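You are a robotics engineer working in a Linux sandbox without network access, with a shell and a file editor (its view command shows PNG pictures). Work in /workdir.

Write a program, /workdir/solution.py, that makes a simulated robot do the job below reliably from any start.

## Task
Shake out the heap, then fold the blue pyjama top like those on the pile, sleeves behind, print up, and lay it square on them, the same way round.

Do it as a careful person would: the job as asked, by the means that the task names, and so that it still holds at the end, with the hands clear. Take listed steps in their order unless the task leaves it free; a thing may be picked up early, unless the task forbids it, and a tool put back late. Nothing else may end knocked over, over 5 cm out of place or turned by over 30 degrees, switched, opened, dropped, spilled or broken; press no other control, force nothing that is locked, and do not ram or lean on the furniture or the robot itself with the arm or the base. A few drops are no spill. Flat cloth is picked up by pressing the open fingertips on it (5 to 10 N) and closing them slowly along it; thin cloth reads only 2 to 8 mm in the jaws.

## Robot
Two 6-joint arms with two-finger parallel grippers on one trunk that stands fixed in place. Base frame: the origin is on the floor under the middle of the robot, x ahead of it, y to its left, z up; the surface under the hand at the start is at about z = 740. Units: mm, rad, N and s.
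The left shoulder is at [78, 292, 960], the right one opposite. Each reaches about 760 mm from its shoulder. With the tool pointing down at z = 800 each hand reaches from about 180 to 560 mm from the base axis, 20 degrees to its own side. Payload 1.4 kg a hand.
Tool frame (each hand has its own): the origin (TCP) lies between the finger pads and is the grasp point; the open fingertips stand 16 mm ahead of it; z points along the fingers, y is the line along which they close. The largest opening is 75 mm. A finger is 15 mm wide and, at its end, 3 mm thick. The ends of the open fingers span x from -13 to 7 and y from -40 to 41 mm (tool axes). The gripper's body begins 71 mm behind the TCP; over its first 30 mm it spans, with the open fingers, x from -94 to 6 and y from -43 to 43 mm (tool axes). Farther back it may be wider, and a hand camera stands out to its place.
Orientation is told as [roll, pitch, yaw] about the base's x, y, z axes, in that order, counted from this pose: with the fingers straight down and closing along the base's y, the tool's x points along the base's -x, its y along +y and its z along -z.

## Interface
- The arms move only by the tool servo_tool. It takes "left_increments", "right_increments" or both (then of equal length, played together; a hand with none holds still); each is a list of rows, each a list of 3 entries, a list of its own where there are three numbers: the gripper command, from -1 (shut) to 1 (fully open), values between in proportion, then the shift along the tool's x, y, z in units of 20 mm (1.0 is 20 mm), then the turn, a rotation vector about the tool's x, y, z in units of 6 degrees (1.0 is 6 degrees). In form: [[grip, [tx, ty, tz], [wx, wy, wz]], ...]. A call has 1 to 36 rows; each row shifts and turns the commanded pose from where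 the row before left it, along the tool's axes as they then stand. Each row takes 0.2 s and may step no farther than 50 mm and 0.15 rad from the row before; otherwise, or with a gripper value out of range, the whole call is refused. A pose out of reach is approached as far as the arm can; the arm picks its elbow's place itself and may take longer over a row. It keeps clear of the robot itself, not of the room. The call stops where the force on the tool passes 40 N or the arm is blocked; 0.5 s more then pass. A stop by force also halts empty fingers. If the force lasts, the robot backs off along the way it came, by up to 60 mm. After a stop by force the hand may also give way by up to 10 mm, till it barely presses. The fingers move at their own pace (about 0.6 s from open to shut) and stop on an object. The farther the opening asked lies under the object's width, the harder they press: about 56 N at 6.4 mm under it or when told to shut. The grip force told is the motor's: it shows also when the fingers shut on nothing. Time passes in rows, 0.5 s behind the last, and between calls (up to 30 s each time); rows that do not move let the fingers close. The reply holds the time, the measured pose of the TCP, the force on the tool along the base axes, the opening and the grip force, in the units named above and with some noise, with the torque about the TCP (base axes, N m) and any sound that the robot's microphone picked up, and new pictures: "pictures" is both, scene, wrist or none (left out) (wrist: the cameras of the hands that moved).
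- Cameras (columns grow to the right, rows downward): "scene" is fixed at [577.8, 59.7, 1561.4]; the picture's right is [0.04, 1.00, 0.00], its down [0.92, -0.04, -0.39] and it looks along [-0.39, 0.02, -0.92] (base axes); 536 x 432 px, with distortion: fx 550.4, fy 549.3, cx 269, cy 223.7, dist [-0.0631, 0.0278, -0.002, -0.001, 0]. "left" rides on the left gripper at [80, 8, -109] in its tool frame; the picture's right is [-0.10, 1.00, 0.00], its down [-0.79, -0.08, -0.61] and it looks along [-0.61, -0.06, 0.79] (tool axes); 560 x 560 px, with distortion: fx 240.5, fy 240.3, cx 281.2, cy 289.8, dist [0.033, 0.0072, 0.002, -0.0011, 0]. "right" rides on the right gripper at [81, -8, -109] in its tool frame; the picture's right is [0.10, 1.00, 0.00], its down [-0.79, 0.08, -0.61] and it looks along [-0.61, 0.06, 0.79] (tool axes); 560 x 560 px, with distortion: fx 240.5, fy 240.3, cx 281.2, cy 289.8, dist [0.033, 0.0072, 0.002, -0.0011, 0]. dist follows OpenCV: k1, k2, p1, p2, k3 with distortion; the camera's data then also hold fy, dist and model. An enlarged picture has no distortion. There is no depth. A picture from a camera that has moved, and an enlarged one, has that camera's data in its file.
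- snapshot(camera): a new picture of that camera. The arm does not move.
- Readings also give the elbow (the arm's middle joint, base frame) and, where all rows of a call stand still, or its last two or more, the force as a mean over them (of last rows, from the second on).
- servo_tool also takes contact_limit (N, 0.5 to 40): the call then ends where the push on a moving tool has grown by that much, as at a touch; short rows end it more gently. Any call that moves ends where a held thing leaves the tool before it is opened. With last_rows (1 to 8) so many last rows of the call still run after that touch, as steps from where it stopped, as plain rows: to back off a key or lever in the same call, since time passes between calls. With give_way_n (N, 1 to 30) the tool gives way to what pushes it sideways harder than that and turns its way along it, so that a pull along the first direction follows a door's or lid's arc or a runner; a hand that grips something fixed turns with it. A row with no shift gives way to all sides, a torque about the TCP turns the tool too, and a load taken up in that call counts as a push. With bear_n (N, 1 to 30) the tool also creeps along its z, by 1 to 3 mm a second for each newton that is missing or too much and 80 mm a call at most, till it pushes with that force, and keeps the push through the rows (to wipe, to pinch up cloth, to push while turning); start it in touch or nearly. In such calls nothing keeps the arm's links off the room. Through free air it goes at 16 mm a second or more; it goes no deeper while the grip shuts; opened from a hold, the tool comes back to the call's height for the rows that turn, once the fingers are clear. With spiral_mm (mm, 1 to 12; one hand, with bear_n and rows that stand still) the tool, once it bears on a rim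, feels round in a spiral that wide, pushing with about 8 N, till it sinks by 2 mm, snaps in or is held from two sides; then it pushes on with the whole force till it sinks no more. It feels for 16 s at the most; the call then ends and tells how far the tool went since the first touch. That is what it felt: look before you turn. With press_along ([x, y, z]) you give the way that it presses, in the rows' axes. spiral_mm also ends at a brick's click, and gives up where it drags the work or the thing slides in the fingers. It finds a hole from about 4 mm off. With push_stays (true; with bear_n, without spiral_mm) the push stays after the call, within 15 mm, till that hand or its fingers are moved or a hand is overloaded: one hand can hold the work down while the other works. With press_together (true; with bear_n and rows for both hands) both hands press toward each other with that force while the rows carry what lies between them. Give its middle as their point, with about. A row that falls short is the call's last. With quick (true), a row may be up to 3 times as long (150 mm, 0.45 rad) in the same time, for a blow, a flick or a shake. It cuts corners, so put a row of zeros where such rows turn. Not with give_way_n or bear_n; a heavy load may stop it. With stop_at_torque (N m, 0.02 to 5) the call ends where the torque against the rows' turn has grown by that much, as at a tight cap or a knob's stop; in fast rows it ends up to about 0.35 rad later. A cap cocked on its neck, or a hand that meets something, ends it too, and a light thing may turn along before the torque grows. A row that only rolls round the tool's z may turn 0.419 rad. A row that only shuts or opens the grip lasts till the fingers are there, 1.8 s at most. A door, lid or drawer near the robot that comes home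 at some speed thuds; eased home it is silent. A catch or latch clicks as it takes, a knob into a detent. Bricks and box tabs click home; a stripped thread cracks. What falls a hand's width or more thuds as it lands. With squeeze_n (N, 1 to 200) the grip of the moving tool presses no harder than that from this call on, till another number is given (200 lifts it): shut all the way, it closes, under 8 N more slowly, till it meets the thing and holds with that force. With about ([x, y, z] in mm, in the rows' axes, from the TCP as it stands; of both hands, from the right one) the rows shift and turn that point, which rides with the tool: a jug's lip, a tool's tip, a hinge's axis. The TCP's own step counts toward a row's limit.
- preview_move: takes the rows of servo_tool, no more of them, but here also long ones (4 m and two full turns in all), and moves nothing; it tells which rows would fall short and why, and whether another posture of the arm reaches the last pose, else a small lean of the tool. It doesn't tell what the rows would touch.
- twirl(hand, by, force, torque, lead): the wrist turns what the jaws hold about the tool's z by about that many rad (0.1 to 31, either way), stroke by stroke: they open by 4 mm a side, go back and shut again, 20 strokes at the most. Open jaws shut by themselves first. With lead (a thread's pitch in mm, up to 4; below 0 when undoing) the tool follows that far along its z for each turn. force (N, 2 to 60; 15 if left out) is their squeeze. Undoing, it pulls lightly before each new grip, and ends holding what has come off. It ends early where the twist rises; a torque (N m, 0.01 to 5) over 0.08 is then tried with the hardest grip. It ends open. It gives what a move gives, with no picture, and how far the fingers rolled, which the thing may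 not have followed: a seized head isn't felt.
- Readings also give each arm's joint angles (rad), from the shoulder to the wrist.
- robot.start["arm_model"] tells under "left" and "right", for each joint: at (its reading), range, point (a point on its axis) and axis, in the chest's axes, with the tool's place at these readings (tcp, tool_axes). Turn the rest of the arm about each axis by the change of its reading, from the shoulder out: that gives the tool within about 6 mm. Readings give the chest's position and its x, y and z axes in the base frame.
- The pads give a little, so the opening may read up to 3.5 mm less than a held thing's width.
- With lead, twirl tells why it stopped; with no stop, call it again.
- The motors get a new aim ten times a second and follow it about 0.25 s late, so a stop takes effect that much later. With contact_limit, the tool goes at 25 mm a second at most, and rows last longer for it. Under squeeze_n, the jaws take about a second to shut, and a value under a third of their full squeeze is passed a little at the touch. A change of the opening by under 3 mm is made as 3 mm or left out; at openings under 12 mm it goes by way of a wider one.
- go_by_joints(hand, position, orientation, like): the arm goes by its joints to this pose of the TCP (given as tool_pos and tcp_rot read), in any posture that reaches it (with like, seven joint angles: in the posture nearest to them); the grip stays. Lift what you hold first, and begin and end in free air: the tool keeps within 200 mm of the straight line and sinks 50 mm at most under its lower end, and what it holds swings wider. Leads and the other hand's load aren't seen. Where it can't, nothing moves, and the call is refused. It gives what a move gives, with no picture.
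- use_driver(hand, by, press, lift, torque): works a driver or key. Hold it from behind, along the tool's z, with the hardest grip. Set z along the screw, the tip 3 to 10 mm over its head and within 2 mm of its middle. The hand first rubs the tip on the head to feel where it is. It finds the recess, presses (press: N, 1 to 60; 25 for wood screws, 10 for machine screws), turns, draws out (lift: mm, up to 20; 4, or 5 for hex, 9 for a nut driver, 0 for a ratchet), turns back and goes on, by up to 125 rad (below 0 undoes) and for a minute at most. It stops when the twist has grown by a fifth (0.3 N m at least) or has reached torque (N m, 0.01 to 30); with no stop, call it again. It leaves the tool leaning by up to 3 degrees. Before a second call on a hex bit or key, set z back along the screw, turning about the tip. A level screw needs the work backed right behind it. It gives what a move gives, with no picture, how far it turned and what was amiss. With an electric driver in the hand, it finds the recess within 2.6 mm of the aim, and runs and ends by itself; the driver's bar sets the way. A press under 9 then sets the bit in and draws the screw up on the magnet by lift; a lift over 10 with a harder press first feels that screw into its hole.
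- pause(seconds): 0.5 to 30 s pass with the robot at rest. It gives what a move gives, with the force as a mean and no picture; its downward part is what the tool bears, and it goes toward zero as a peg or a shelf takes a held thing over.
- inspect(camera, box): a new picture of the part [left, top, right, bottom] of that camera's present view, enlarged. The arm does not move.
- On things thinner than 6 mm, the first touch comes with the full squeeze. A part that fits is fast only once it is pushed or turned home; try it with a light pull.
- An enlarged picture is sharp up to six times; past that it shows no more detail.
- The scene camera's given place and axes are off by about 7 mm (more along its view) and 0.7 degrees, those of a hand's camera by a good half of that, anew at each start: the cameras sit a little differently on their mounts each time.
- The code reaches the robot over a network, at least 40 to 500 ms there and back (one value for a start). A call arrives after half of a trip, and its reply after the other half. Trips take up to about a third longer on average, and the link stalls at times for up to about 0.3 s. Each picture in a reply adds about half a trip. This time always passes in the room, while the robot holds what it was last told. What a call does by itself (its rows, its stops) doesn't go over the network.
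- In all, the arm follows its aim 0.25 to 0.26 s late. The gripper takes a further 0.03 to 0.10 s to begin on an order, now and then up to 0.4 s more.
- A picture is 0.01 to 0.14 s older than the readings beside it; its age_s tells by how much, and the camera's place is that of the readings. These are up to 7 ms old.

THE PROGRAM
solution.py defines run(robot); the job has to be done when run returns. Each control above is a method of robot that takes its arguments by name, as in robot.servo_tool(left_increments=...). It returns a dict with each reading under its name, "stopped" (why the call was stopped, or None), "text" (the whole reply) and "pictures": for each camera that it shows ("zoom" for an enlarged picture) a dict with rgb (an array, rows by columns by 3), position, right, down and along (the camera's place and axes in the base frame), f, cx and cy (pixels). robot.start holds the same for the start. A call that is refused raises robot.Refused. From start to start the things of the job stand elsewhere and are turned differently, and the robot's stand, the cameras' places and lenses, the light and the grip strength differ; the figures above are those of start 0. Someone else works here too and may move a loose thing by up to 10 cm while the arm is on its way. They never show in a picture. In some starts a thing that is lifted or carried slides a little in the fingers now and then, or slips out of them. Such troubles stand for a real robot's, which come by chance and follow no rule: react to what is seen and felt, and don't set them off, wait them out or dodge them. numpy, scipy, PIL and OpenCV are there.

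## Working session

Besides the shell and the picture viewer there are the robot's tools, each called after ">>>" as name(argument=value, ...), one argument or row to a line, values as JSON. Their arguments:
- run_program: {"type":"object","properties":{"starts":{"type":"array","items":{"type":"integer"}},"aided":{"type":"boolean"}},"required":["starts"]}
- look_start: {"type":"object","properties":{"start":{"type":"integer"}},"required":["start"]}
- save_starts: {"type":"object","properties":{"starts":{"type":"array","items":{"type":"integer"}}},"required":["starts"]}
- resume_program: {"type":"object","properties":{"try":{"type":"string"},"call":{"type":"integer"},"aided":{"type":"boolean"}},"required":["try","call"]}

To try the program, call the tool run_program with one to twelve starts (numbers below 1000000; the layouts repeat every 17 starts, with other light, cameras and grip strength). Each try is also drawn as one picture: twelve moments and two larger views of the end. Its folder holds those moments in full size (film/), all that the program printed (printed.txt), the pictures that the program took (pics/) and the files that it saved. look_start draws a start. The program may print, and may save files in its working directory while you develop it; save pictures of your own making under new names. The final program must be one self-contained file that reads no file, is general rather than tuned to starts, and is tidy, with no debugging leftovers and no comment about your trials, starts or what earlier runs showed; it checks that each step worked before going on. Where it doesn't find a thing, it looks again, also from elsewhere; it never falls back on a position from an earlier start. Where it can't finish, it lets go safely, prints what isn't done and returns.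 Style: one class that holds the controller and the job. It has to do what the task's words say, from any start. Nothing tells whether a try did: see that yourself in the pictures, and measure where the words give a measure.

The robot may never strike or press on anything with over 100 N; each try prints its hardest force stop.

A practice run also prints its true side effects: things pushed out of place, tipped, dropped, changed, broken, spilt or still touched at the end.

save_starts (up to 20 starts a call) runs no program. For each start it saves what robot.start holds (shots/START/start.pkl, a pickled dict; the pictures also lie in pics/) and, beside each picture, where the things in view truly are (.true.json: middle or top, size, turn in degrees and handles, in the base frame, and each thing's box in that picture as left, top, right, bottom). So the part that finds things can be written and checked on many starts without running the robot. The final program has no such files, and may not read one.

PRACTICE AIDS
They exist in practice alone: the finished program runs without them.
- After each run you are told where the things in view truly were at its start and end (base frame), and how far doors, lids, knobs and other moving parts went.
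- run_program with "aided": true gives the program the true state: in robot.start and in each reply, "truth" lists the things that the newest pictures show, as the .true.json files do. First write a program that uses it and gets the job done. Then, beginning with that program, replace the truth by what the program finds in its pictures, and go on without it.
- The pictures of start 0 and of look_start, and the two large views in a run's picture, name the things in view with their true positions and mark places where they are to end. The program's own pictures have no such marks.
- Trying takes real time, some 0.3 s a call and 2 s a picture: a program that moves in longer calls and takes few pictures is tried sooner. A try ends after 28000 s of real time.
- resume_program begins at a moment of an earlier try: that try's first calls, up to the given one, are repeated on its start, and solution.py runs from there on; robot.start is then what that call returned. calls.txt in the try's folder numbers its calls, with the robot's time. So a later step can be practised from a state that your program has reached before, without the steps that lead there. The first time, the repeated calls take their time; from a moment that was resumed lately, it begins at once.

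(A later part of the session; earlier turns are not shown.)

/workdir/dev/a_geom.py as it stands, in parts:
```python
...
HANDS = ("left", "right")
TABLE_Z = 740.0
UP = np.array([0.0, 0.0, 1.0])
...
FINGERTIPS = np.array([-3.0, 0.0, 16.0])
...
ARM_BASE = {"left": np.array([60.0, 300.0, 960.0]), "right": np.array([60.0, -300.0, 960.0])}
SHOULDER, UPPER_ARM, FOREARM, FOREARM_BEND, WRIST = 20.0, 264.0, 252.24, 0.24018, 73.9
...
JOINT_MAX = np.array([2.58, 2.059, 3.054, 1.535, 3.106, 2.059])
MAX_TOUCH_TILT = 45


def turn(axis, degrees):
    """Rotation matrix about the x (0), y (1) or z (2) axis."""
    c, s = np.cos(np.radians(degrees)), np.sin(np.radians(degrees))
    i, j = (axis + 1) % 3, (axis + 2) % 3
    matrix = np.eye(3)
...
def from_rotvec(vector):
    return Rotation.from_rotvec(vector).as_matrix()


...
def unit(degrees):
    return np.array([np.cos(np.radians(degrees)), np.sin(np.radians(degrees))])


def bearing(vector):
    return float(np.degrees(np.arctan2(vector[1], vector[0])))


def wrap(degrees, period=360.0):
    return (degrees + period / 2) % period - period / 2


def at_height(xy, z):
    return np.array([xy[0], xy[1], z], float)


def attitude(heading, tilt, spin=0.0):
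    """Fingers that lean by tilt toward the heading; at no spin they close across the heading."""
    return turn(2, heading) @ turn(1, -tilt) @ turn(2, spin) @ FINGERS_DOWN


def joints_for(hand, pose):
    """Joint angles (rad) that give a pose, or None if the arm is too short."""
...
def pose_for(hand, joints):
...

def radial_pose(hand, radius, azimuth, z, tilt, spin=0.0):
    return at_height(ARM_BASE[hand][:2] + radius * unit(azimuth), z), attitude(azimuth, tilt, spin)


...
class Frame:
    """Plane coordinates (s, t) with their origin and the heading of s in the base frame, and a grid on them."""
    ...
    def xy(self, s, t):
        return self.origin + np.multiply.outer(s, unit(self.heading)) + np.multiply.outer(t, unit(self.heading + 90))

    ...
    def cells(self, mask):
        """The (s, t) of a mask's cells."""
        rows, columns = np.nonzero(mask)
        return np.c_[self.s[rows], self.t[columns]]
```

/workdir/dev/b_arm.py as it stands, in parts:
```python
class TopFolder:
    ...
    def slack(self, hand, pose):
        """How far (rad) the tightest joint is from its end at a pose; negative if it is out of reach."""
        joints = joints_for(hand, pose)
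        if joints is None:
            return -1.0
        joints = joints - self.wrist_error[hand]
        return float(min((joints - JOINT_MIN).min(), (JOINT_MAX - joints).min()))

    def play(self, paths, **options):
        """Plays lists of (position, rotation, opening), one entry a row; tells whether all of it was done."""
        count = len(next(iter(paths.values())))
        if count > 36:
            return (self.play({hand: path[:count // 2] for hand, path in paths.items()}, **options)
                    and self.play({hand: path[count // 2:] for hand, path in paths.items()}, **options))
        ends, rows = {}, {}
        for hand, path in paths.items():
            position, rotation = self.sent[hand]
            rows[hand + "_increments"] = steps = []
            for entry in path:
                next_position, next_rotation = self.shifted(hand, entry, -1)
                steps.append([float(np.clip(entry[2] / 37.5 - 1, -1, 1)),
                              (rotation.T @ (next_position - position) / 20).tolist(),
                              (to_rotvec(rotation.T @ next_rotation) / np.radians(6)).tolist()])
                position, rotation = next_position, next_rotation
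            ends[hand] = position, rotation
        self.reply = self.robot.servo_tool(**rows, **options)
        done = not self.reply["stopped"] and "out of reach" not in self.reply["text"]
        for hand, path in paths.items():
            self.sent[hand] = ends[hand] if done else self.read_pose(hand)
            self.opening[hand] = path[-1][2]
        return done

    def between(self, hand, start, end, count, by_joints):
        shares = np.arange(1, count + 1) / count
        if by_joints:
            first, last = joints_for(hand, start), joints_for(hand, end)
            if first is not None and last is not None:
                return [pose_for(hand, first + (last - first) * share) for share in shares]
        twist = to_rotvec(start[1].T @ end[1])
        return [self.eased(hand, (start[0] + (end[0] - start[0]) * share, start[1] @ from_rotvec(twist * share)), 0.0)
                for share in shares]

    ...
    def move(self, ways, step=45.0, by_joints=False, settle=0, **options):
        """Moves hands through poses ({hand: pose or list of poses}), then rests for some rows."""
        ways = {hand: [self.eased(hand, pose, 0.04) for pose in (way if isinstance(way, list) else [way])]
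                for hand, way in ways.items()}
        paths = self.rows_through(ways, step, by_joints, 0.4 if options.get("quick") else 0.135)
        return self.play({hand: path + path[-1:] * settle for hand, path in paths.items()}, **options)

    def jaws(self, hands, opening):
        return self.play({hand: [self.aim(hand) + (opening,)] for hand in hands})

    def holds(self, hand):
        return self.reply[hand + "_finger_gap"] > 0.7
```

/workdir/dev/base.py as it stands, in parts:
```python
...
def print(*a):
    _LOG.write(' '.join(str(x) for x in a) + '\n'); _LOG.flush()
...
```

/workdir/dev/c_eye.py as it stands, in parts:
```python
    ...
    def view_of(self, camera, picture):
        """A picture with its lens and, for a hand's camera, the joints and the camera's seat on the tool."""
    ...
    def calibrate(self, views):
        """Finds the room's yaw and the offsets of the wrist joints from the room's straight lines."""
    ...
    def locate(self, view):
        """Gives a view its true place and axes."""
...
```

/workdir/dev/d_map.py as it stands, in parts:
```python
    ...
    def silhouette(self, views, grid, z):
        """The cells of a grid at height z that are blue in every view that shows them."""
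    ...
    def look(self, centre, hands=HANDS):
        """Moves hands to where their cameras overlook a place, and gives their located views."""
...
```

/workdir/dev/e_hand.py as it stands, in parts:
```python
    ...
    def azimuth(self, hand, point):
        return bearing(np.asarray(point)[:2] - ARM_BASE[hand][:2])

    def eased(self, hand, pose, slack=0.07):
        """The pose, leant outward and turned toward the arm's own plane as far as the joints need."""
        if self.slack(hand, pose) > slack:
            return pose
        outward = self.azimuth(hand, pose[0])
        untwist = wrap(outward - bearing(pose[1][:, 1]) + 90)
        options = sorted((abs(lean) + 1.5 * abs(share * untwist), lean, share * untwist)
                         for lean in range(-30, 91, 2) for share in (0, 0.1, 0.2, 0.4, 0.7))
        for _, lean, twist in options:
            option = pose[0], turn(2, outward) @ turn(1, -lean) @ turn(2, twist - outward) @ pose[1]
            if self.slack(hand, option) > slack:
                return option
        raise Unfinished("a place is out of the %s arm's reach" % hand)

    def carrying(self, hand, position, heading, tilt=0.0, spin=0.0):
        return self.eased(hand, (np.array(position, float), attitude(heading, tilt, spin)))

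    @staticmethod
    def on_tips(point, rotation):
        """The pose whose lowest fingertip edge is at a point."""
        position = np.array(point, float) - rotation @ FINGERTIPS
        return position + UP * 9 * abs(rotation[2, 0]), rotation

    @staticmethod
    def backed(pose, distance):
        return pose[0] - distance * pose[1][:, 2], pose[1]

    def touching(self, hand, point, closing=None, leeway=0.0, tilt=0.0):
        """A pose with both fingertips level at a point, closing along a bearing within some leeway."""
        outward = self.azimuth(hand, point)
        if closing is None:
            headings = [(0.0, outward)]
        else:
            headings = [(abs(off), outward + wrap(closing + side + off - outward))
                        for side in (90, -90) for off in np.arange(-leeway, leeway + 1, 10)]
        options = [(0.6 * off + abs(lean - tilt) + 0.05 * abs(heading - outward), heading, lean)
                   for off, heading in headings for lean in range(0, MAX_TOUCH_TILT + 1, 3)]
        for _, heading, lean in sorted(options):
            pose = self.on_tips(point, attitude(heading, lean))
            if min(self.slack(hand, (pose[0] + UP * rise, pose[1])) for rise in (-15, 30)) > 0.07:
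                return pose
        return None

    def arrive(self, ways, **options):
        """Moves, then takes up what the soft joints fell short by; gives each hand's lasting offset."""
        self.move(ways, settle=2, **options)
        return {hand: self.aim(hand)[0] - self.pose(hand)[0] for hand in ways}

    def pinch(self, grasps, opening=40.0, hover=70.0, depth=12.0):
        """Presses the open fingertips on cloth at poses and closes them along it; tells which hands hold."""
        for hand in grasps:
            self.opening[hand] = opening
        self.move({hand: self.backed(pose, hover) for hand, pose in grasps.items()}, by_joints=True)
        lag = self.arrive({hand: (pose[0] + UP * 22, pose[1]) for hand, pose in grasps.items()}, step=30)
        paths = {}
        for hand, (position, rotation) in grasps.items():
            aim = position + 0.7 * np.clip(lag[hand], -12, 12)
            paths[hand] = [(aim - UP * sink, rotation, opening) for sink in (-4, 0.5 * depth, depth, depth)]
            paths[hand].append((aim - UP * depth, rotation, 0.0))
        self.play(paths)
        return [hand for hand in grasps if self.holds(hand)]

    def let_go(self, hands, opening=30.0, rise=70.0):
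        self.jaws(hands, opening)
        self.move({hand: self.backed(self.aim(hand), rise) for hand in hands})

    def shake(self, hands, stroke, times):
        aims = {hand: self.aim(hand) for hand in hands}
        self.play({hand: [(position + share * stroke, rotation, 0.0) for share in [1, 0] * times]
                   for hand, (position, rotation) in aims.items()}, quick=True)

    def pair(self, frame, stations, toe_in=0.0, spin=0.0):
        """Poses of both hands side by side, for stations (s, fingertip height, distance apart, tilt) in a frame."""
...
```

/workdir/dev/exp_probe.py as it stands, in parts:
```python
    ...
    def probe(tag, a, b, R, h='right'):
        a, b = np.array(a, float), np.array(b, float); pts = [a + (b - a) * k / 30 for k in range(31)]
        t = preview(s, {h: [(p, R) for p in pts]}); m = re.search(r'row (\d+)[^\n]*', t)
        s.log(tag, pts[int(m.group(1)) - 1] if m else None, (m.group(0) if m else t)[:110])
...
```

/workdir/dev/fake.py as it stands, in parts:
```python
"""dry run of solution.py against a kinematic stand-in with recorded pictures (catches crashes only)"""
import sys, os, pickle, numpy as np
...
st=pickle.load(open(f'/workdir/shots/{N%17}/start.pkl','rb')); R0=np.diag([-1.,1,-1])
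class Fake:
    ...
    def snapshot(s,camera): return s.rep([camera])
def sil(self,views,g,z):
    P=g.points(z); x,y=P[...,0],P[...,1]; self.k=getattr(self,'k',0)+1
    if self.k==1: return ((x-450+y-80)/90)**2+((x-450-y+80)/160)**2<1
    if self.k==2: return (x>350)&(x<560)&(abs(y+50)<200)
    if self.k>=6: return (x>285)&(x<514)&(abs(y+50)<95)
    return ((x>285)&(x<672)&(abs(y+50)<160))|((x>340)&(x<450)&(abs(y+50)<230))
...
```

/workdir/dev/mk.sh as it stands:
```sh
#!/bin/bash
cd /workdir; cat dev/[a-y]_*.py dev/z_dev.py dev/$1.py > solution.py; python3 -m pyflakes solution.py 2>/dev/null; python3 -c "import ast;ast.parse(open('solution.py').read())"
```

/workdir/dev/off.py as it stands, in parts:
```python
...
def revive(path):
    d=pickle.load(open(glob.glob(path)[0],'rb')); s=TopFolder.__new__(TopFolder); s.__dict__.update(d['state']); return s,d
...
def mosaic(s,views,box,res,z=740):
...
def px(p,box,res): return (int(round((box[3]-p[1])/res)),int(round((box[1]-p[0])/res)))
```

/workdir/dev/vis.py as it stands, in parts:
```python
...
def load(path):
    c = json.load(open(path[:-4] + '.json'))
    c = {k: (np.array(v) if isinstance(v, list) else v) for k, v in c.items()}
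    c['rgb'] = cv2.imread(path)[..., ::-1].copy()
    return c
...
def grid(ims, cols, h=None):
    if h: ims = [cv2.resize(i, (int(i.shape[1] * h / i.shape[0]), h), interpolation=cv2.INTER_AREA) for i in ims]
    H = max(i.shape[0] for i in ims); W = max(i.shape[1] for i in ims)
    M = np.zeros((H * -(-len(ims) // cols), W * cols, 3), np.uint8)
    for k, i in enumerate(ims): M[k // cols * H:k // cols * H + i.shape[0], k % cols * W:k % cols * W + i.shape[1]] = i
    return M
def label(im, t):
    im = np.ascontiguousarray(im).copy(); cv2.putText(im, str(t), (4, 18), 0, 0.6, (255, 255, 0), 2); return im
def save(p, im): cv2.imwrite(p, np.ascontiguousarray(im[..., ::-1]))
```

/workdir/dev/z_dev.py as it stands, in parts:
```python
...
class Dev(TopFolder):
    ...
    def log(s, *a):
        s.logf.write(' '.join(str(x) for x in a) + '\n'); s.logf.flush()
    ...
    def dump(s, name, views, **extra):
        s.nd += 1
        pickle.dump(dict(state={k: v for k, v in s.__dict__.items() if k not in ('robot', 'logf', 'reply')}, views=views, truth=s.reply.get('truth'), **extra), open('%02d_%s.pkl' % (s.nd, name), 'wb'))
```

```bash
cd /workdir; cat > tmp/fitd.py <<'E'
exec(open('/workdir/dev/off.py').read())
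from collections import Counter
D={k:pickle.load(open(f'runs/014_start{k}/probe.pkl','rb')) for k in (0,3,4,5)}
def chain(hand,q):
    p,R=pose_for(hand,q); pan=turn(2,np.degrees(q[0])); up=np.pi/2-q[1]
    E=ARM_BASE[hand]+pan@np.array([SHOULDER+UPPER_ARM*np.cos(up),0,UPPER_ARM*np.sin(up)]); fore=up-q[2]+FOREARM_BEND
    W=E+pan@np.array([np.cos(fore),0,np.sin(fore)])*FOREARM; T=lambda *x:p+R@np.array(x,float); W2=T(-44,0,-166.3)
    return np.array([E+(W-E)*.33,E+(W-E)*.66,W,(W+W2)/2,W2,T(-44,0,-130),T(-44,0,-95),T(-20,0,-45),T(0,0,0),T(80,0,-109)])
S=[];FREE=[]
for k in (0,4):
    for J,r_,why in D[k]:
        if why and 'body' in why and r_>1: S.append(chain('right',(J['right'][r_-1]+J['right'][r_-2])/2))
        if why is None: FREE.append(chain('right',J['right'][-1]))
S=np.array(S);FREE=np.array(FREE)
def sd(P,lo,hi):
    q=np.maximum(lo-P,P-hi); return np.linalg.norm(np.maximum(q,0),axis=-1)+np.minimum(q.max(-1),0)
r0=np.array([45,45,56,60,60,52,50,25,15,25.])
def dd(x,P): return sd(P,np.array([-200,-x[1],x[2]]),np.array([x[0],x[1],x[3]]))-x[4:]
y0=np.r_[200,430,890,950,r0]
y=least_squares(lambda x:np.r_[dd(x,S).min(1),np.minimum(dd(x,FREE).min(1),0),(x-y0)*np.r_[[.1]*4,[1.]*10]],y0,loss='soft_l1',f_scale=5).x
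e=dd(y,S).min(1); print(y,np.percentile(e,[0,2,10,50,90,98,100]),np.sort(dd(y,FREE).min(1))[:5]); print(Counter(int(i) for i in dd(y,S).argmin(1)))
P=[(chain('left',(J['left'][r-1]+J['left'][r-2])/2),chain('right',(J['right'][r-1]+J['right'][r-2])/2)) for k in (3,5) for J,r,why in D[k] if why and 'other' in why]
d=np.array([np.linalg.norm(a[:,None]-b,axis=2) for a,b in P]); print(np.percentile((d-r0[:,None]-r0).reshape(len(d),-1).min(1),[0,10,50,90,100]))
E
OMP_NUM_THREADS=1 python3 tmp/fitd.py
```

```text
[253.5 489.2 999.8 920.6  45.   45.   56.   48.4  47.5  46.6  47.3  47.6  49.   44.5] [-8.7 -6.7 -4.9  0.5  7.5 10.7 13.5] [-7.6 -6.9 -6.7 -5.6 -4.4]
Counter({4: 30, 5: 29, 3: 21, 6: 19, 9: 15, 7: 8, 8: 5})
[-49.5 -30.8  -5.9   9.1  18.1]
```

```bash
cd /workdir; cat >> tmp/fitd.py <<'E'
import re
S1=[]
for l in open('runs/012_start0/log.txt'):
    m=re.match(r'(side )?z(\d+) h(-?\d+) t(-?\d+) \[(.*?)\].*body',l)
    if m:
        p=np.array(m.group(5).split(),float)+([0,-5,0] if m.group(1) else [5,0,0]); q=joints_for('right',(p,attitude(int(m.group(3)),int(m.group(4)))))
        if q is not None and p[0]<395: S1.append(chain('right',q))
S=np.r_[S,np.array(S1)]; print(len(S1))
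def dd(x,P): return sd(P,np.array([-200,-x[1],x[2]]),np.array([x[0],x[1],x[2]+abs(x[3])]))-x[4:]
for y0 in (np.r_[197,440,875,45,r0],np.r_[160,400,880,40,r0+20]):
    y=least_squares(lambda x:np.r_[dd(x,S).min(1),np.minimum(dd(x,FREE).min(1),0),(x-y0)*np.r_[[.3]*4,[.5]*10]],y0,loss='soft_l1',f_scale=5).x
    e=dd(y,S).min(1); print(y,np.percentile(e,[0,2,10,50,90,98,100]),np.sort(dd(y,FREE).min(1))[:5]); print(Counter(int(i) for i in dd(y,S).argmin(1)))
    for i in list(np.argsort(-e)[:5])+list(np.argsort(e)[:4]): print(e[i].round(),S[i][[2,4,8,9]].round().tolist())
E
OMP_NUM_THREADS=1 python3 tmp/fitd.py | tail -23
```

```text
38
[262.2 494.1 934.6   0.   45.   45.   49.7  16.   12.1   6.5  11.1  11.   16.4   6.8] [-15.2 -11.2  -6.8   0.2   8.7  15.2  32.2] [-9.9 -9.2 -8.  -7.  -6.9]
Counter({6: 42, 4: 39, 7: 26, 5: 22, 8: 16, 9: 12, 3: 5, 2: 3})
32.0 [[114.0, -334.0, 1202.0], [149.0, -356.0, 1141.0], [176.0, -418.0, 983.0], [107.0, -308.0, 1020.0]]
21.0 [[30.0, -529.0, 996.0], [30.0, -529.0, 922.0], [30.0, -485.0, 756.0], [30.0, -405.0, 865.0]]
16.0 [[61.0, -516.0, 1040.0], [61.0, -516.0, 966.0], [30.0, -485.0, 800.0], [-27.0, -428.0, 909.0]]
15.0 [[102.0, -386.0, 1087.0], [119.0, -419.0, 1023.0], [164.0, -449.0, 860.0], [61.0, -375.0, 907.0]]
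15.0 [[77.0, -416.0, 1093.0], [80.0, -438.0, 1023.0], [49.0, -467.0, 856.0], [136.0, -380.0, 913.0]]
-15.0 [[266.0, -87.0, 969.0], [253.0, -100.0, 897.0], [155.0, -100.0, 756.0], [117.0, -100.0, 886.0]]
-14.0 [[278.0, -300.0, 967.0], [253.0, -300.0, 897.0], [155.0, -300.0, 756.0], [117.0, -300.0, 886.0]]
-12.0 [[234.0, -97.0, 1007.0], [243.0, -86.0, 934.0], [238.0, -71.0, 763.0], [271.0, -179.0, 838.0]]
-12.0 [[202.0, -99.0, 994.0], [227.0, -64.0, 934.0], [276.0, -24.0, 774.0], [179.0, -109.0, 814.0]]
[181.8 448.4 956.3  -0.   65.   65.   78.3  62.8  35.5  34.7  17.2  10.5   8.4  11.1] [-55.3 -32.1 -16.9   0.1  13.3  25.7  35.3] [-40.4 -23.  -20.4 -15.8 -15. ]
Counter({3: 45, 9: 34, 2: 27, 5: 27, 6: 12, 7: 10, 8: 8, 4: 2})
35.0 [[184.0, -300.0, 1191.0], [209.0, -300.0, 1121.0], [225.0, -300.0, 950.0], [113.0, -300.0, 1025.0]]
31.0 [[52.0, -409.0, 1175.0], [49.0, -449.0, 1113.0], [41.0, -501.0, 950.0], [58.0, -376.0, 998.0]]
29.0 [[264.0, 45.0, 1027.0], [270.0, 54.0, 954.0], [287.0, 51.0, 783.0], [174.0, 62.0, 857.0]]
27.0 [[260.0, 40.0, 1029.0], [268.0, 53.0, 957.0], [294.0, 51.0, 787.0], [177.0, 49.0, 855.0]]
23.0 [[85.0, -380.0, 1187.0], [98.0, -420.0, 1126.0], [109.0, -478.0, 965.0], [82.0, -353.0, 1008.0]]
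-55.0 [[179.0, -410.0, 986.0], [184.0, -414.0, 912.0], [241.0, -360.0, 759.0], [139.0, -444.0, 786.0]]
-35.0 [[209.0, -100.0, 996.0], [209.0, -100.0, 922.0], [165.0, -100.0, 756.0], [85.0, -100.0, 865.0]]
-35.0 [[202.0, -99.0, 994.0], [227.0, -64.0, 934.0], [276.0, -24.0, 774.0], [179.0, -109.0, 814.0]]
-34.0 [[162.0, -411.0, 1022.0], [166.0, -415.0, 948.0], [236.0, -361.0, 801.0], [130.0, -442.0, 819.0]]
```

```bash
cd /workdir
cat > tmp/v2.py <<'E'
exec(open('/workdir/dev/off.py').read())
ims=[]; box=(-450,1250,-1250,650); res=4.2
for k in (1,2,7,16,9,0,3,10):
    s,d=revive(f'tmp/sv{k}.pkl'); im=np.ascontiguousarray(mosaic(s,[v for v in d['views'] if v['camera']!='scene'],box,res))
    for h,c in (('left',(255,0,0)),('right',(0,200,0))):
        for r in (500,660): cv2.circle(im,px(ARM_BASE[h],box,res),int(r/res),c,1)
    cv2.rectangle(im,px((262,494),box,res),px((-200,-494),box,res),(255,255,0),1)
    ims.append(label(im,f'{k} yaw {s.room_yaw:.0f}'))
save('tmp/b.png',grid(ims,4))
E
OMP_NUM_THREADS=1 python3 tmp/v2.py
```

```text
(no output)
```

View /workdir/tmp/b.png

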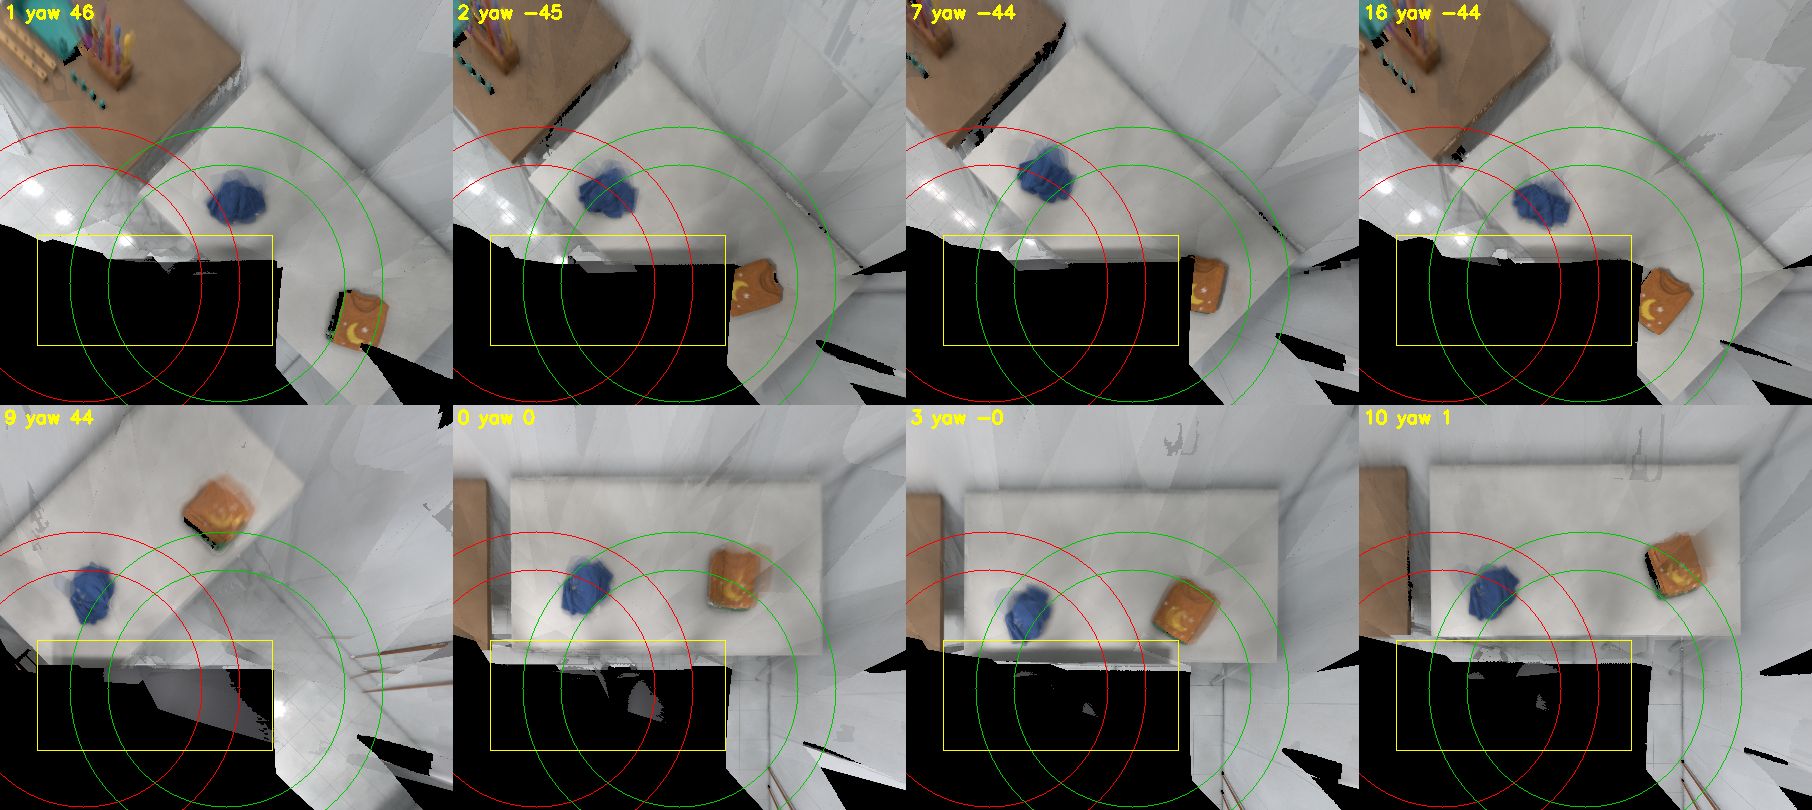

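```bash
cd /workdir; python3 - <<'E'
import re
a=open('dev/a_geom.py').read()
a=a.replace('''MAX_TOUCH_TILT = 45
''','''MAX_TOUCH_TILT = 45
HAND_SPHERES = np.array([[-44, 0, -166], [-44, 0, -130], [-44, 0, -95], [-32, 0, -65], [-15, 0, -35], [0, 0, 0],
                         [20, 0, -115], [80, 0, -109]], float)
SPHERE_RADII = np.array([45, 45, 56, 60, 60, 52, 50, 35, 25, 15, 25, 25], float)
PLATFORM = np.array([262.0, 494.0, 935.0])
PLATFORM_GAPS = np.array([50, 50, 50, 25, 22, 22, 22, 22, 22, 22, 22, 22], float)
''')
a=a.replace('''def radial_pose(''','''def spheres(hand, joints):
    """Centres of the spheres that wrap an arm from its elbow to its fingertips and its camera (the last)."""
    position, rotation = pose_for(hand, joints)
    upper = np.pi / 2 - joints[1]
    fore = upper - joints[2] + FOREARM_BEND
    lengths = FOREARM * np.array([1 / 3, 2 / 3, 1])
    radii = SHOULDER + UPPER_ARM * np.cos(upper) + lengths * np.cos(fore)
    forearm = ARM_BASE[hand] + np.c_[radii * np.cos(joints[0]), radii * np.sin(joints[0]),
                                     UPPER_ARM * np.sin(upper) + lengths * np.sin(fore)]
    gripper = position + HAND_SPHERES @ rotation.T
    return np.vstack([forearm, (forearm[-1] + gripper[0]) / 2, gripper])


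def gap_between(poses):
    """The free space between the two arms at {hand: pose}."""
    left, right = (spheres(hand, joints_for(hand, poses[hand])) for hand in HANDS)
    return float((np.linalg.norm(left[:, None] - right, axis=2) - SPHERE_RADII[:, None] - SPHERE_RADII).min())


def radial_pose(''')
open('dev/a_geom.py','w').write(a)
b=open('dev/b_arm.py').read()
b=b.replace('''    def play(self''','''    def fits(self, hand, pose, slack=0.07):
        """Whether the joints reach a pose, with the hand clear of the robot's platform and the table."""
        if self.slack(hand, pose) <= slack:
            return False
        centres = spheres(hand, joints_for(hand, pose))
        outside = np.c_[np.maximum(np.abs(centres[:, :2]) - PLATFORM[:2], 0), centres[:, 2] - PLATFORM[2]]
        return bool((np.linalg.norm(outside, axis=1) > PLATFORM_GAPS).all() and centres[-1, 2] > TABLE_Z + 14)

    def play(self''')
b=b.replace('''        return [self.eased(hand, (start[0] + (end[0] - start[0]) * share, start[1] @ from_rotvec(twist * share)), 0.0)
                for share in shares]''','''        return [self.in_reach(hand, (start[0] + (end[0] - start[0]) * share, start[1] @ from_rotvec(twist * share)))
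                for share in shares]

    def in_reach(self, hand, pose):
        """The pose, leant outward just as far as the joints need."""
        outward = self.azimuth(hand, pose[0])
        for lean in sorted(range(-30, 91), key=abs):
            option = pose[0], turn(2, outward) @ turn(1, -lean) @ turn(2, -outward) @ pose[1]
            if self.slack(hand, option) > 0.01:
                return option
        return pose''')
open('dev/b_arm.py','w').write(b)
e=open('dev/e_hand.py').read()
e=e.replace('''        """The pose, leant outward and turned toward the arm's own plane as far as the joints need."""
        if self.slack(hand, pose) > slack:''','''        """The pose, leant and turned toward the arm's own plane as far as needed to fit."""
        if self.fits(hand, pose, slack):''').replace('''            if self.slack(hand, option) > slack:
                return option''','''            if self.fits(hand, option, slack):
                return option''')
i=e.index('    def touching('); j=e.index('    def arrive(')
e=e[:i]+'''    @staticmethod
    def raised(pose, height):
        return pose[0] + UP * height, pose[1]

    def touches(self, hand, point, closing=None, leeway=0.0, tilt=0.0):
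        """(cost, pose) with both fingertips level at a point, closing along a bearing within some leeway."""
        outward = self.azimuth(hand, point)
        if closing is None:
            headings = [(0.3 * abs(off), outward + off) for off in range(-90, 91, 15)]
        else:
            headings = [(abs(off), outward + wrap(closing + side + off - outward))
                        for side in (90, -90) for off in np.arange(-leeway, leeway + 1, 10)]
        options = []
        for off, heading in headings:
            for lean in sorted(range(-21, MAX_TOUCH_TILT + 1, 3), key=lambda lean: abs(lean - tilt)):
                pose = self.on_tips(point, attitude(heading, lean))
                if all(self.fits(hand, self.raised(pose, rise)) for rise in (-12, 40)):
                    options.append((0.6 * off + abs(lean - tilt) + 0.05 * abs(heading - outward), pose))
                    break
        return sorted(options, key=lambda option: option[0])

    def touching(self, hand, point, closing=None, leeway=0.0, tilt=0.0):
        options = self.touches(hand, point, closing, leeway, tilt)
        return options[0][1] if options else None

    def touching_both(self, options):
        """The best pair out of each hand's touches that keeps the arms apart, or None."""
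        pairs = []
        for left_cost, left in options["left"]:
            for right_cost, right in options["right"]:
                gap = gap_between({"left": left, "right": right})
                if gap > 10:
                    pairs.append((left_cost + right_cost + max(50 - gap, 0), {"left": left, "right": right}))
        return min(pairs, key=lambda pair: pair[0])[1] if pairs else None

'''+e[j:]
i=e.index('    def pinch('); j=e.index('    def shake(')
e=e[:i]+'''    def pinch(self, grasps, opening=40.0, hover=70.0, depth=12.0):
        """Presses the open fingertips on cloth at poses and closes them along it; tells which hands hold."""
        for hand in grasps:
            self.opening[hand] = opening
        if not self.move({hand: self.raised(pose, hover) for hand, pose in grasps.items()}, by_joints=True):
            return []
        if not self.move({hand: self.raised(pose, 22) for hand, pose in grasps.items()}, step=30, settle=2):
            return []
        paths = {}
        for hand, (position, rotation) in grasps.items():
            aim = position + 0.7 * np.clip(self.aim(hand)[0] - self.pose(hand)[0], -12, 12)
            paths[hand] = [(aim - UP * sink, rotation, opening) for sink in (-4, 0.5 * depth, depth, depth)]
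            paths[hand].append((aim - UP * depth, rotation, 0.0))
        self.play(paths)
        return [hand for hand in grasps if self.holds(hand)]

    def let_go(self, hands, opening=30.0, rise=70.0):
        self.jaws(hands, opening)
        self.move({hand: self.raised(self.aim(hand), rise) for hand in hands})

'''+e[j:]
i=e.index('    def arrive('); j=e.index('    def pinch(')
e=e[:i]+e[j:]
open('dev/e_hand.py','w').write(e)
E
cat > dev/exp3.py <<'E'
class Exp(Dev):
    def survey(s):
        views = [s.view_of(c, p) for c, p in s.reply['pictures'].items() if c != 'scene']; s.truth_pile = None
        for l, r in [((330, -5, 1030, 12, 30), (330, -10, 1030, 12, -30)), ((380, -35, 1060, 23, -30), (320, -55, 1060, 15, 30)), ((220, -25, 1110, 32), (220, 25, 1110, 32))]:
            s.move(dict(left=radial_pose('left', *l), right=radial_pose('right', *r)), by_joints=True, settle=1, pictures='wrist')
            views += [s.view_of(c, p) for c, p in s.reply['pictures'].items()]
            for t in s.reply.get('truth', []):
                if 'orange' in t['name']: s.truth_pile = t
        s.calibrate(views)
        return [s.locate(v) for v in views]
    def T(s):
        t = next((t for t in s.reply.get('truth', []) if t['name'].startswith('blue')), None)
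        if t: s.log('   T', {k: v for k, v in t.items() if k not in ('name', 'box')})
    def see(s, name, frame, centre_s=190, z=744, hands=HANDS):
        views = s.look(frame.xy(centre_s, 0), hands); s.T()
        g = Frame(frame.origin, frame.heading, (centre_s - 350, centre_s + 350), (-350, 350))
        m = s.silhouette(views, g, z); s.dump(name, views, frame=(frame.origin, frame.heading))
        return g, m
    def cuffs(s, views, V):
        g = Frame((450, 0), 0, (-350, 350), (-550, 450)); P = g.cells(s.silhouette(views[2:], g, 744))
        H = cv2.convexHull(P.astype(np.float32))[:, 0]; D = np.linalg.norm(H[:, None] - H, axis=2); i, j = np.unravel_index(D.argmax(), D.shape)
        ends = sorted([g.xy(*H[i]), g.xy(*H[j])], key=lambda p: -p[1]); a = bearing(ends[0] - ends[1]); o = {}
        for h, e, sg, inset in zip(HANDS, ends, (1, -1), (V['linset'], 20)):
            o[h] = s.touches(h, at_height(e - sg * inset * unit(a), 743), a + 90 + (V['lturn'] if h == 'left' else 0), 60, 5)
        gr = s.touching_both(o); s.log('gap', gap_between(gr), 'closing', [round(wrap(bearing(gr[h][1][:, 1]) - a - 90, 180)) for h in HANDS])
        return s.pinch(gr, opening=V['copen'], hover=120)
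    def stretch(s, L, x, z, tilt, widths, toe):
        for w in widths:
            s.move(s.pair(L, [(x, z, w, tilt)], toe), settle=1)
            got = np.linalg.norm(np.subtract(*[s.pose(h)[0] + s.pose(h)[1] @ FINGERTIPS for h in HANDS])); s.log('width', w, got)
            if w - got > 22: break
        return min(w, got + 10)
    def fit(s, g, m):
        d = (ndimage.distance_transform_edt(~m) - ndimage.distance_transform_edt(m)) * g.cell
        pts = [(a, b) for a in range(220, 370, 15) for b in (-160, 160)] + [(387, b) for b in range(-130, 131, 20)] + [(0.37 * (abs(b) - 53), b) for b in (-120, -105, -90, -75, -60, 60, 75, 90, 105, 120)]
        pts = np.array(pts, float)
        def f(x):
            q = Frame(x[:2], x[2]).xy(pts[:, 0], pts[:, 1])
            return ndimage.map_coordinates(d, [(q[:, 0] - g.s[0]) / g.cell, (q[:, 1] - g.t[0]) / g.cell], order=1, mode='nearest')
        x = least_squares(lambda x: f(x - 1000), [1000., 1000, 1000], loss='soft_l1', f_scale=4, diff_step=5e-4).x - 1000
        s.log('fit', x, 'res', f(x).round().astype(int))
        return Frame(g.xy(x[0], x[1]), g.heading + x[2])
    def fold(s, h, F, a, b, opening=30, lift=0.7, roll=0, end=14, closing=None):
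        a, b = np.array(a, float), np.array(b, float); A, B = F.xy(*a), F.xy(*b); d = np.linalg.norm(B - A) / 2; go = bearing(B - A)
        start = s.on_tips(at_height(A, 742), attitude(go, roll)) if roll else None
        rolled = start is not None and s.fits(h, start)
        if not rolled: start = s.touching(h, at_height(A, 742), closing, 30)
        if start is None: s.log('UNREACH', A); return
        held = s.pinch({h: start}, opening=opening, hover=50); s.log('fold', h, a, b, 'rolled', rolled, held)
        way = []; head = bearing(start[1][:, 1]) - 90
        for k in np.linspace(0, np.pi, 7)[1:]:
            p = at_height(A + (B - A) * (1 - np.cos(k)) / 2, 742 + end * k / np.pi + lift * d * np.sin(k))
            R = attitude(go, roll * (1 - 1.9 * k / np.pi)) if rolled else s.carrying(h, p + UP * 12, head, 0)[1]
            way.append(s.on_tips(p, R))
        s.move({h: way}, step=35, settle=1)
        s.let_go([h], 25, 60)
    def park(s, h):
        s.move({h: radial_pose(h, 230, 0, 1090, 25)}, by_joints=True)
def run(robot):
    s = Exp(robot); V = VAR[s.N]; s.log(s.N, V)
    views = s.survey(); held = s.cuffs(views, V); s.log('held', held)
    L = Frame((0, -40), 0)
    s.move({h: s.raised(s.aim(h), 120) for h in HANDS})
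    s.move(s.pair(L, [(450, 260, 350, 30)], 15)); w = s.stretch(L, 440, 350, 35, (420, 460, 500), 15); s.shake(HANDS, -80 * UP, 2)
    s.move(s.pair(L, [(620, 280, w, 55), (560, 160, w, 40), (420, 70, w, 20), (335, 15, w, 5)], 15), step=40)
    s.let_go(HANDS)
    g, m = s.see('flap', L, 450); P = g.cells(m); P = P[P[:, 0] > P[:, 0].max() - 110]; o = {}; C = []
    for h, sg in zip(HANDS, (1, -1)):
        c = P[np.argmax(P[:, 0] + 0.8 * sg * P[:, 1])]; C.append(c - (V['hin'][0], sg * V['hin'][1]))
        o[h] = s.touches(h, at_height(L.xy(*C[-1]), 742), 90, 30)
    w = np.linalg.norm(C[0] - C[1]); s.log('hem', C, w)
    held = s.pinch(s.touching_both(o), opening=V['hopen1']); s.log('held', held)
    if len(held) < 2: return
    s.move(s.pair(L, [(560, 150, w - 10, 30), (440, 400, w - 10, 45)], 10)); w = s.stretch(L, 400, 450, 50, (w + 10,), 10); s.shake(HANDS, -80 * UP, 2); robot.snapshot(camera='scene')
    x = V['x']
    s.move(s.pair(L, [(x, 410, w, 45), (x + 20, 330, w, 35), (x + 190, 150, w, 25), (645, 14, w, 33)], 10), step=V['lstep'], settle=1)
    s.let_go(HANDS, 25, 70)
    F = Frame(L.xy(645 + V['hin'][0] - 387, 0), 0)
    g, m = s.see('flat', F); F = s.fit(g, m)
    for h, sg in zip(HANDS, (1, -1)):
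        P = F.st(g.xy(*g.cells(m).T)); Q = P[(P[:, 0] < 230)]; Q = Q[sg * Q[:, 1] > (sg * Q[:, 1]).max() - 20]
        a = np.array([np.clip(Q[:, 0].mean(), 80, 170), sg * ((sg * Q[:, 1]).max() - 18)])
        edge = lambda at: (sg * P[abs(P[:, 0] - at) < 5, 1]).max() - 14
        s.park('right' if h == 'left' else 'left'); W = 2 * V['T']
        jobs = dict(s=(a, (a[0], sg * W - a[1]), V['roll']), h=((350, sg * edge(350)), (350, sg * (W - 10 - edge(350))), 0), m=((215, sg * edge(215)), (215, sg * (W - edge(215))), 0))
        for n, key in enumerate(V['order']):
            A, B, roll = jobs[key]; s.fold(h, F, A, B, roll=roll, closing=90, lift=V['lift'], opening=V['sopen'])
            if h == 'right' or n == len(V['order']) - 1: s.see('side', F, hands=[h])
    s.park('left')
    s.fold('right', F, (370, 0), (V['hem'], 0), opening=V['hopen'], end=25, closing=90, lift=V['hlift'])
    g, m = s.see('hem', F, 120, 750); P = g.cells(m); far = np.percentile(P[abs(P[:, 1]) < 30, 0], 99); mid = np.median(P[P[:, 0] > far - 60, 1]); s.log('size', P.min(0), P.max(0), far, mid)
    s.park('left')
    h = 'right'; gp = s.touching(h, at_height(F.xy(far - V['tin'], mid), 744), F.heading + V['tclose'], 10)
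    s.log('held', s.pinch({h: gp}, opening=V['topen'], depth=14)); spin = wrap(bearing(gp[1][:, 1]) - 90 - F.heading); s.log('spin', spin)
    s.move({h: [s.carrying(h, at_height(F.xy(a, mid), 756 + z), F.heading, 0, spin) for a, z in ((far - 40, 100), (far - 130, 200), (far - 150, 300))]}, step=35, settle=1)
    s.move(dict(left=radial_pose('left', 260, -45, 1000, 45)), by_joints=True, pictures='both'); s.park('left')
    p = s.truth_pile; c = p['yaw'] + 90; Q = Frame(np.array(p['centre'][:2]) + 115 * unit(c), c + 180)
    s.move({h: s.carrying(h, at_height(Q.xy(0, 0), 756 + 300), c, 0, spin)}, by_joints=True, step=30, settle=2, pictures='wrist')
    way = [s.on_tips(at_height(Q.xy(a, 0), 782 + z), s.carrying(h, at_height(Q.xy(a, 0), 795 + z), c, t * V['pt'], spin)[1]) for a, z, t in ((5, 215, .15), (70, 185, .3), (150, 120, .6), (200, 55, .8), (215, 14, 1))]
    s.move({h: way}, step=25, settle=1, pictures='wrist')
    s.jaws([h], 22); s.move({h: [s.backed(s.aim(h), 40), s.raised(s.backed(s.aim(h), 40), 80)]})
    ctr = np.array(p['centre'][:2]); r = np.linalg.norm(ctr - ARM_BASE[h][:2]); az = s.azimuth(h, ctr)
    s.move({h: s.carrying(h, radial_pose(h, r - 100, az, 1040, 0)[0], az, 10)}, by_joints=True, settle=1, pictures='wrist'); s.T()
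    s.dump('end', [s.locate(s.view_of(h, s.reply['pictures'][h]))], frame=(Q.origin, Q.heading))
B = dict(linset=14, lturn=0, copen=35, hin=(20, 22), hopen1=35, x=290, lstep=40, T=90, roll=0, order='sh', lift=0.7, sopen=30, hem=84, hopen=75, hlift=0.7, tin=14, tclose=0, topen=50, pt=55)
VAR = {3: dict(B), 5: dict(B, lturn=-40, roll=30, hopen=35, pt=20), 11: dict(B, order='hs', hopen=50, x=340, tclose=90, topen=35, pt=40), 14: dict(B, order='m', lturn=-40, topen=70, tin=25),
       15: dict(B, order='hs', roll=30, x=250, hopen=35, pt=0), 20: dict(B, lturn=-40, order='ms', x=340, lift=0.5, hlift=0.5, topen=35, tin=8), 22: dict(B, order='s', roll=30, hin=(16, 30), hopen=50, pt=35),
       28: dict(B, lturn=-40, order='sh', lift=0.9, hlift=0.9, hopen=35, tclose=90, topen=60, tin=20, pt=30),
       8: dict(B, order='m', sopen=50, lstep=25, hopen=35, pt=30), 13: dict(B, lturn=-40, order='hs', sopen=20, lstep=48, hopen=60, topen=70, tin=22, pt=0), 4: dict(B, lturn=-20, order='sh', roll=30, hopen=50, x=250), 12: dict(B, order='sm', hopen=35, topen=35, tin=8, pt=30)}
E
dev/mk.sh exp3; sed -i 's/if self.k>=6/if self.k>=6/' dev/fake.py; for n in 3 5 11 15 4 12; do OMP_NUM_THREADS=1 python3 dev/fake.py $n 2>&1 | tail -3; done; grep -h "gap\|UNRE\|rolled" tmp/dry_start{3,5,15,4}/log.txt
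```

```text
3 ok t 142
5 ok t 145
11 ok t 140
15 ok t 144
4 ok t 144
12 ok t 140
gap 62.41016820801471 closing [0, -40]
fold left [110.8 208.6] [110.8 -28.6] rolled False ['left']
fold left [350.  143.9] [350.   26.1] rolled False ['left']
fold right [ 113.6 -212.1] [113.6  32.1] rolled False ['right']
fold right [ 350.  -144.1] [350.  -25.9] rolled False ['right']
fold right [370.   0.] [84.  0.] rolled False ['right']
gap 49.678842568799325 closing [-40, -30]
fold left [110.8 208.6] [110.8 -28.6] rolled True ['left']
fold left [350.  143.9] [350.   26.1] rolled False ['left']
fold right [ 113.6 -212.1] [113.6  32.1] rolled True ['right']
fold right [ 350.  -144.1] [350.  -25.9] rolled False ['right']
fold right [370.   0.] [84.  0.] rolled False ['right']
gap 62.41016820801471 closing [0, -40]
fold left [350.  143.9] [350.   26.1] rolled False ['left']
fold left [110.8 208.6] [110.8 -28.6] rolled True ['left']
fold right [ 350.  -144.1] [350.  -25.9] rolled False ['right']
fold right [ 113.6 -212.1] [113.6  32.1] rolled True ['right']
fold right [370.   0.] [84.  0.] rolled False ['right']
gap 64.41265388498016 closing [-20, -40]
fold left [110.8 208.6] [110.8 -28.6] rolled True ['left']
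fold left [350.  143.9] [350.   26.1] rolled False ['left']
fold right [ 113.6 -212.1] [113.6  32.1] rolled True ['right']
fold right [ 350.  -144.1] [350.  -25.9] rolled False ['right']
fold right [370.   0.] [84.  0.] rolled False ['right']
```

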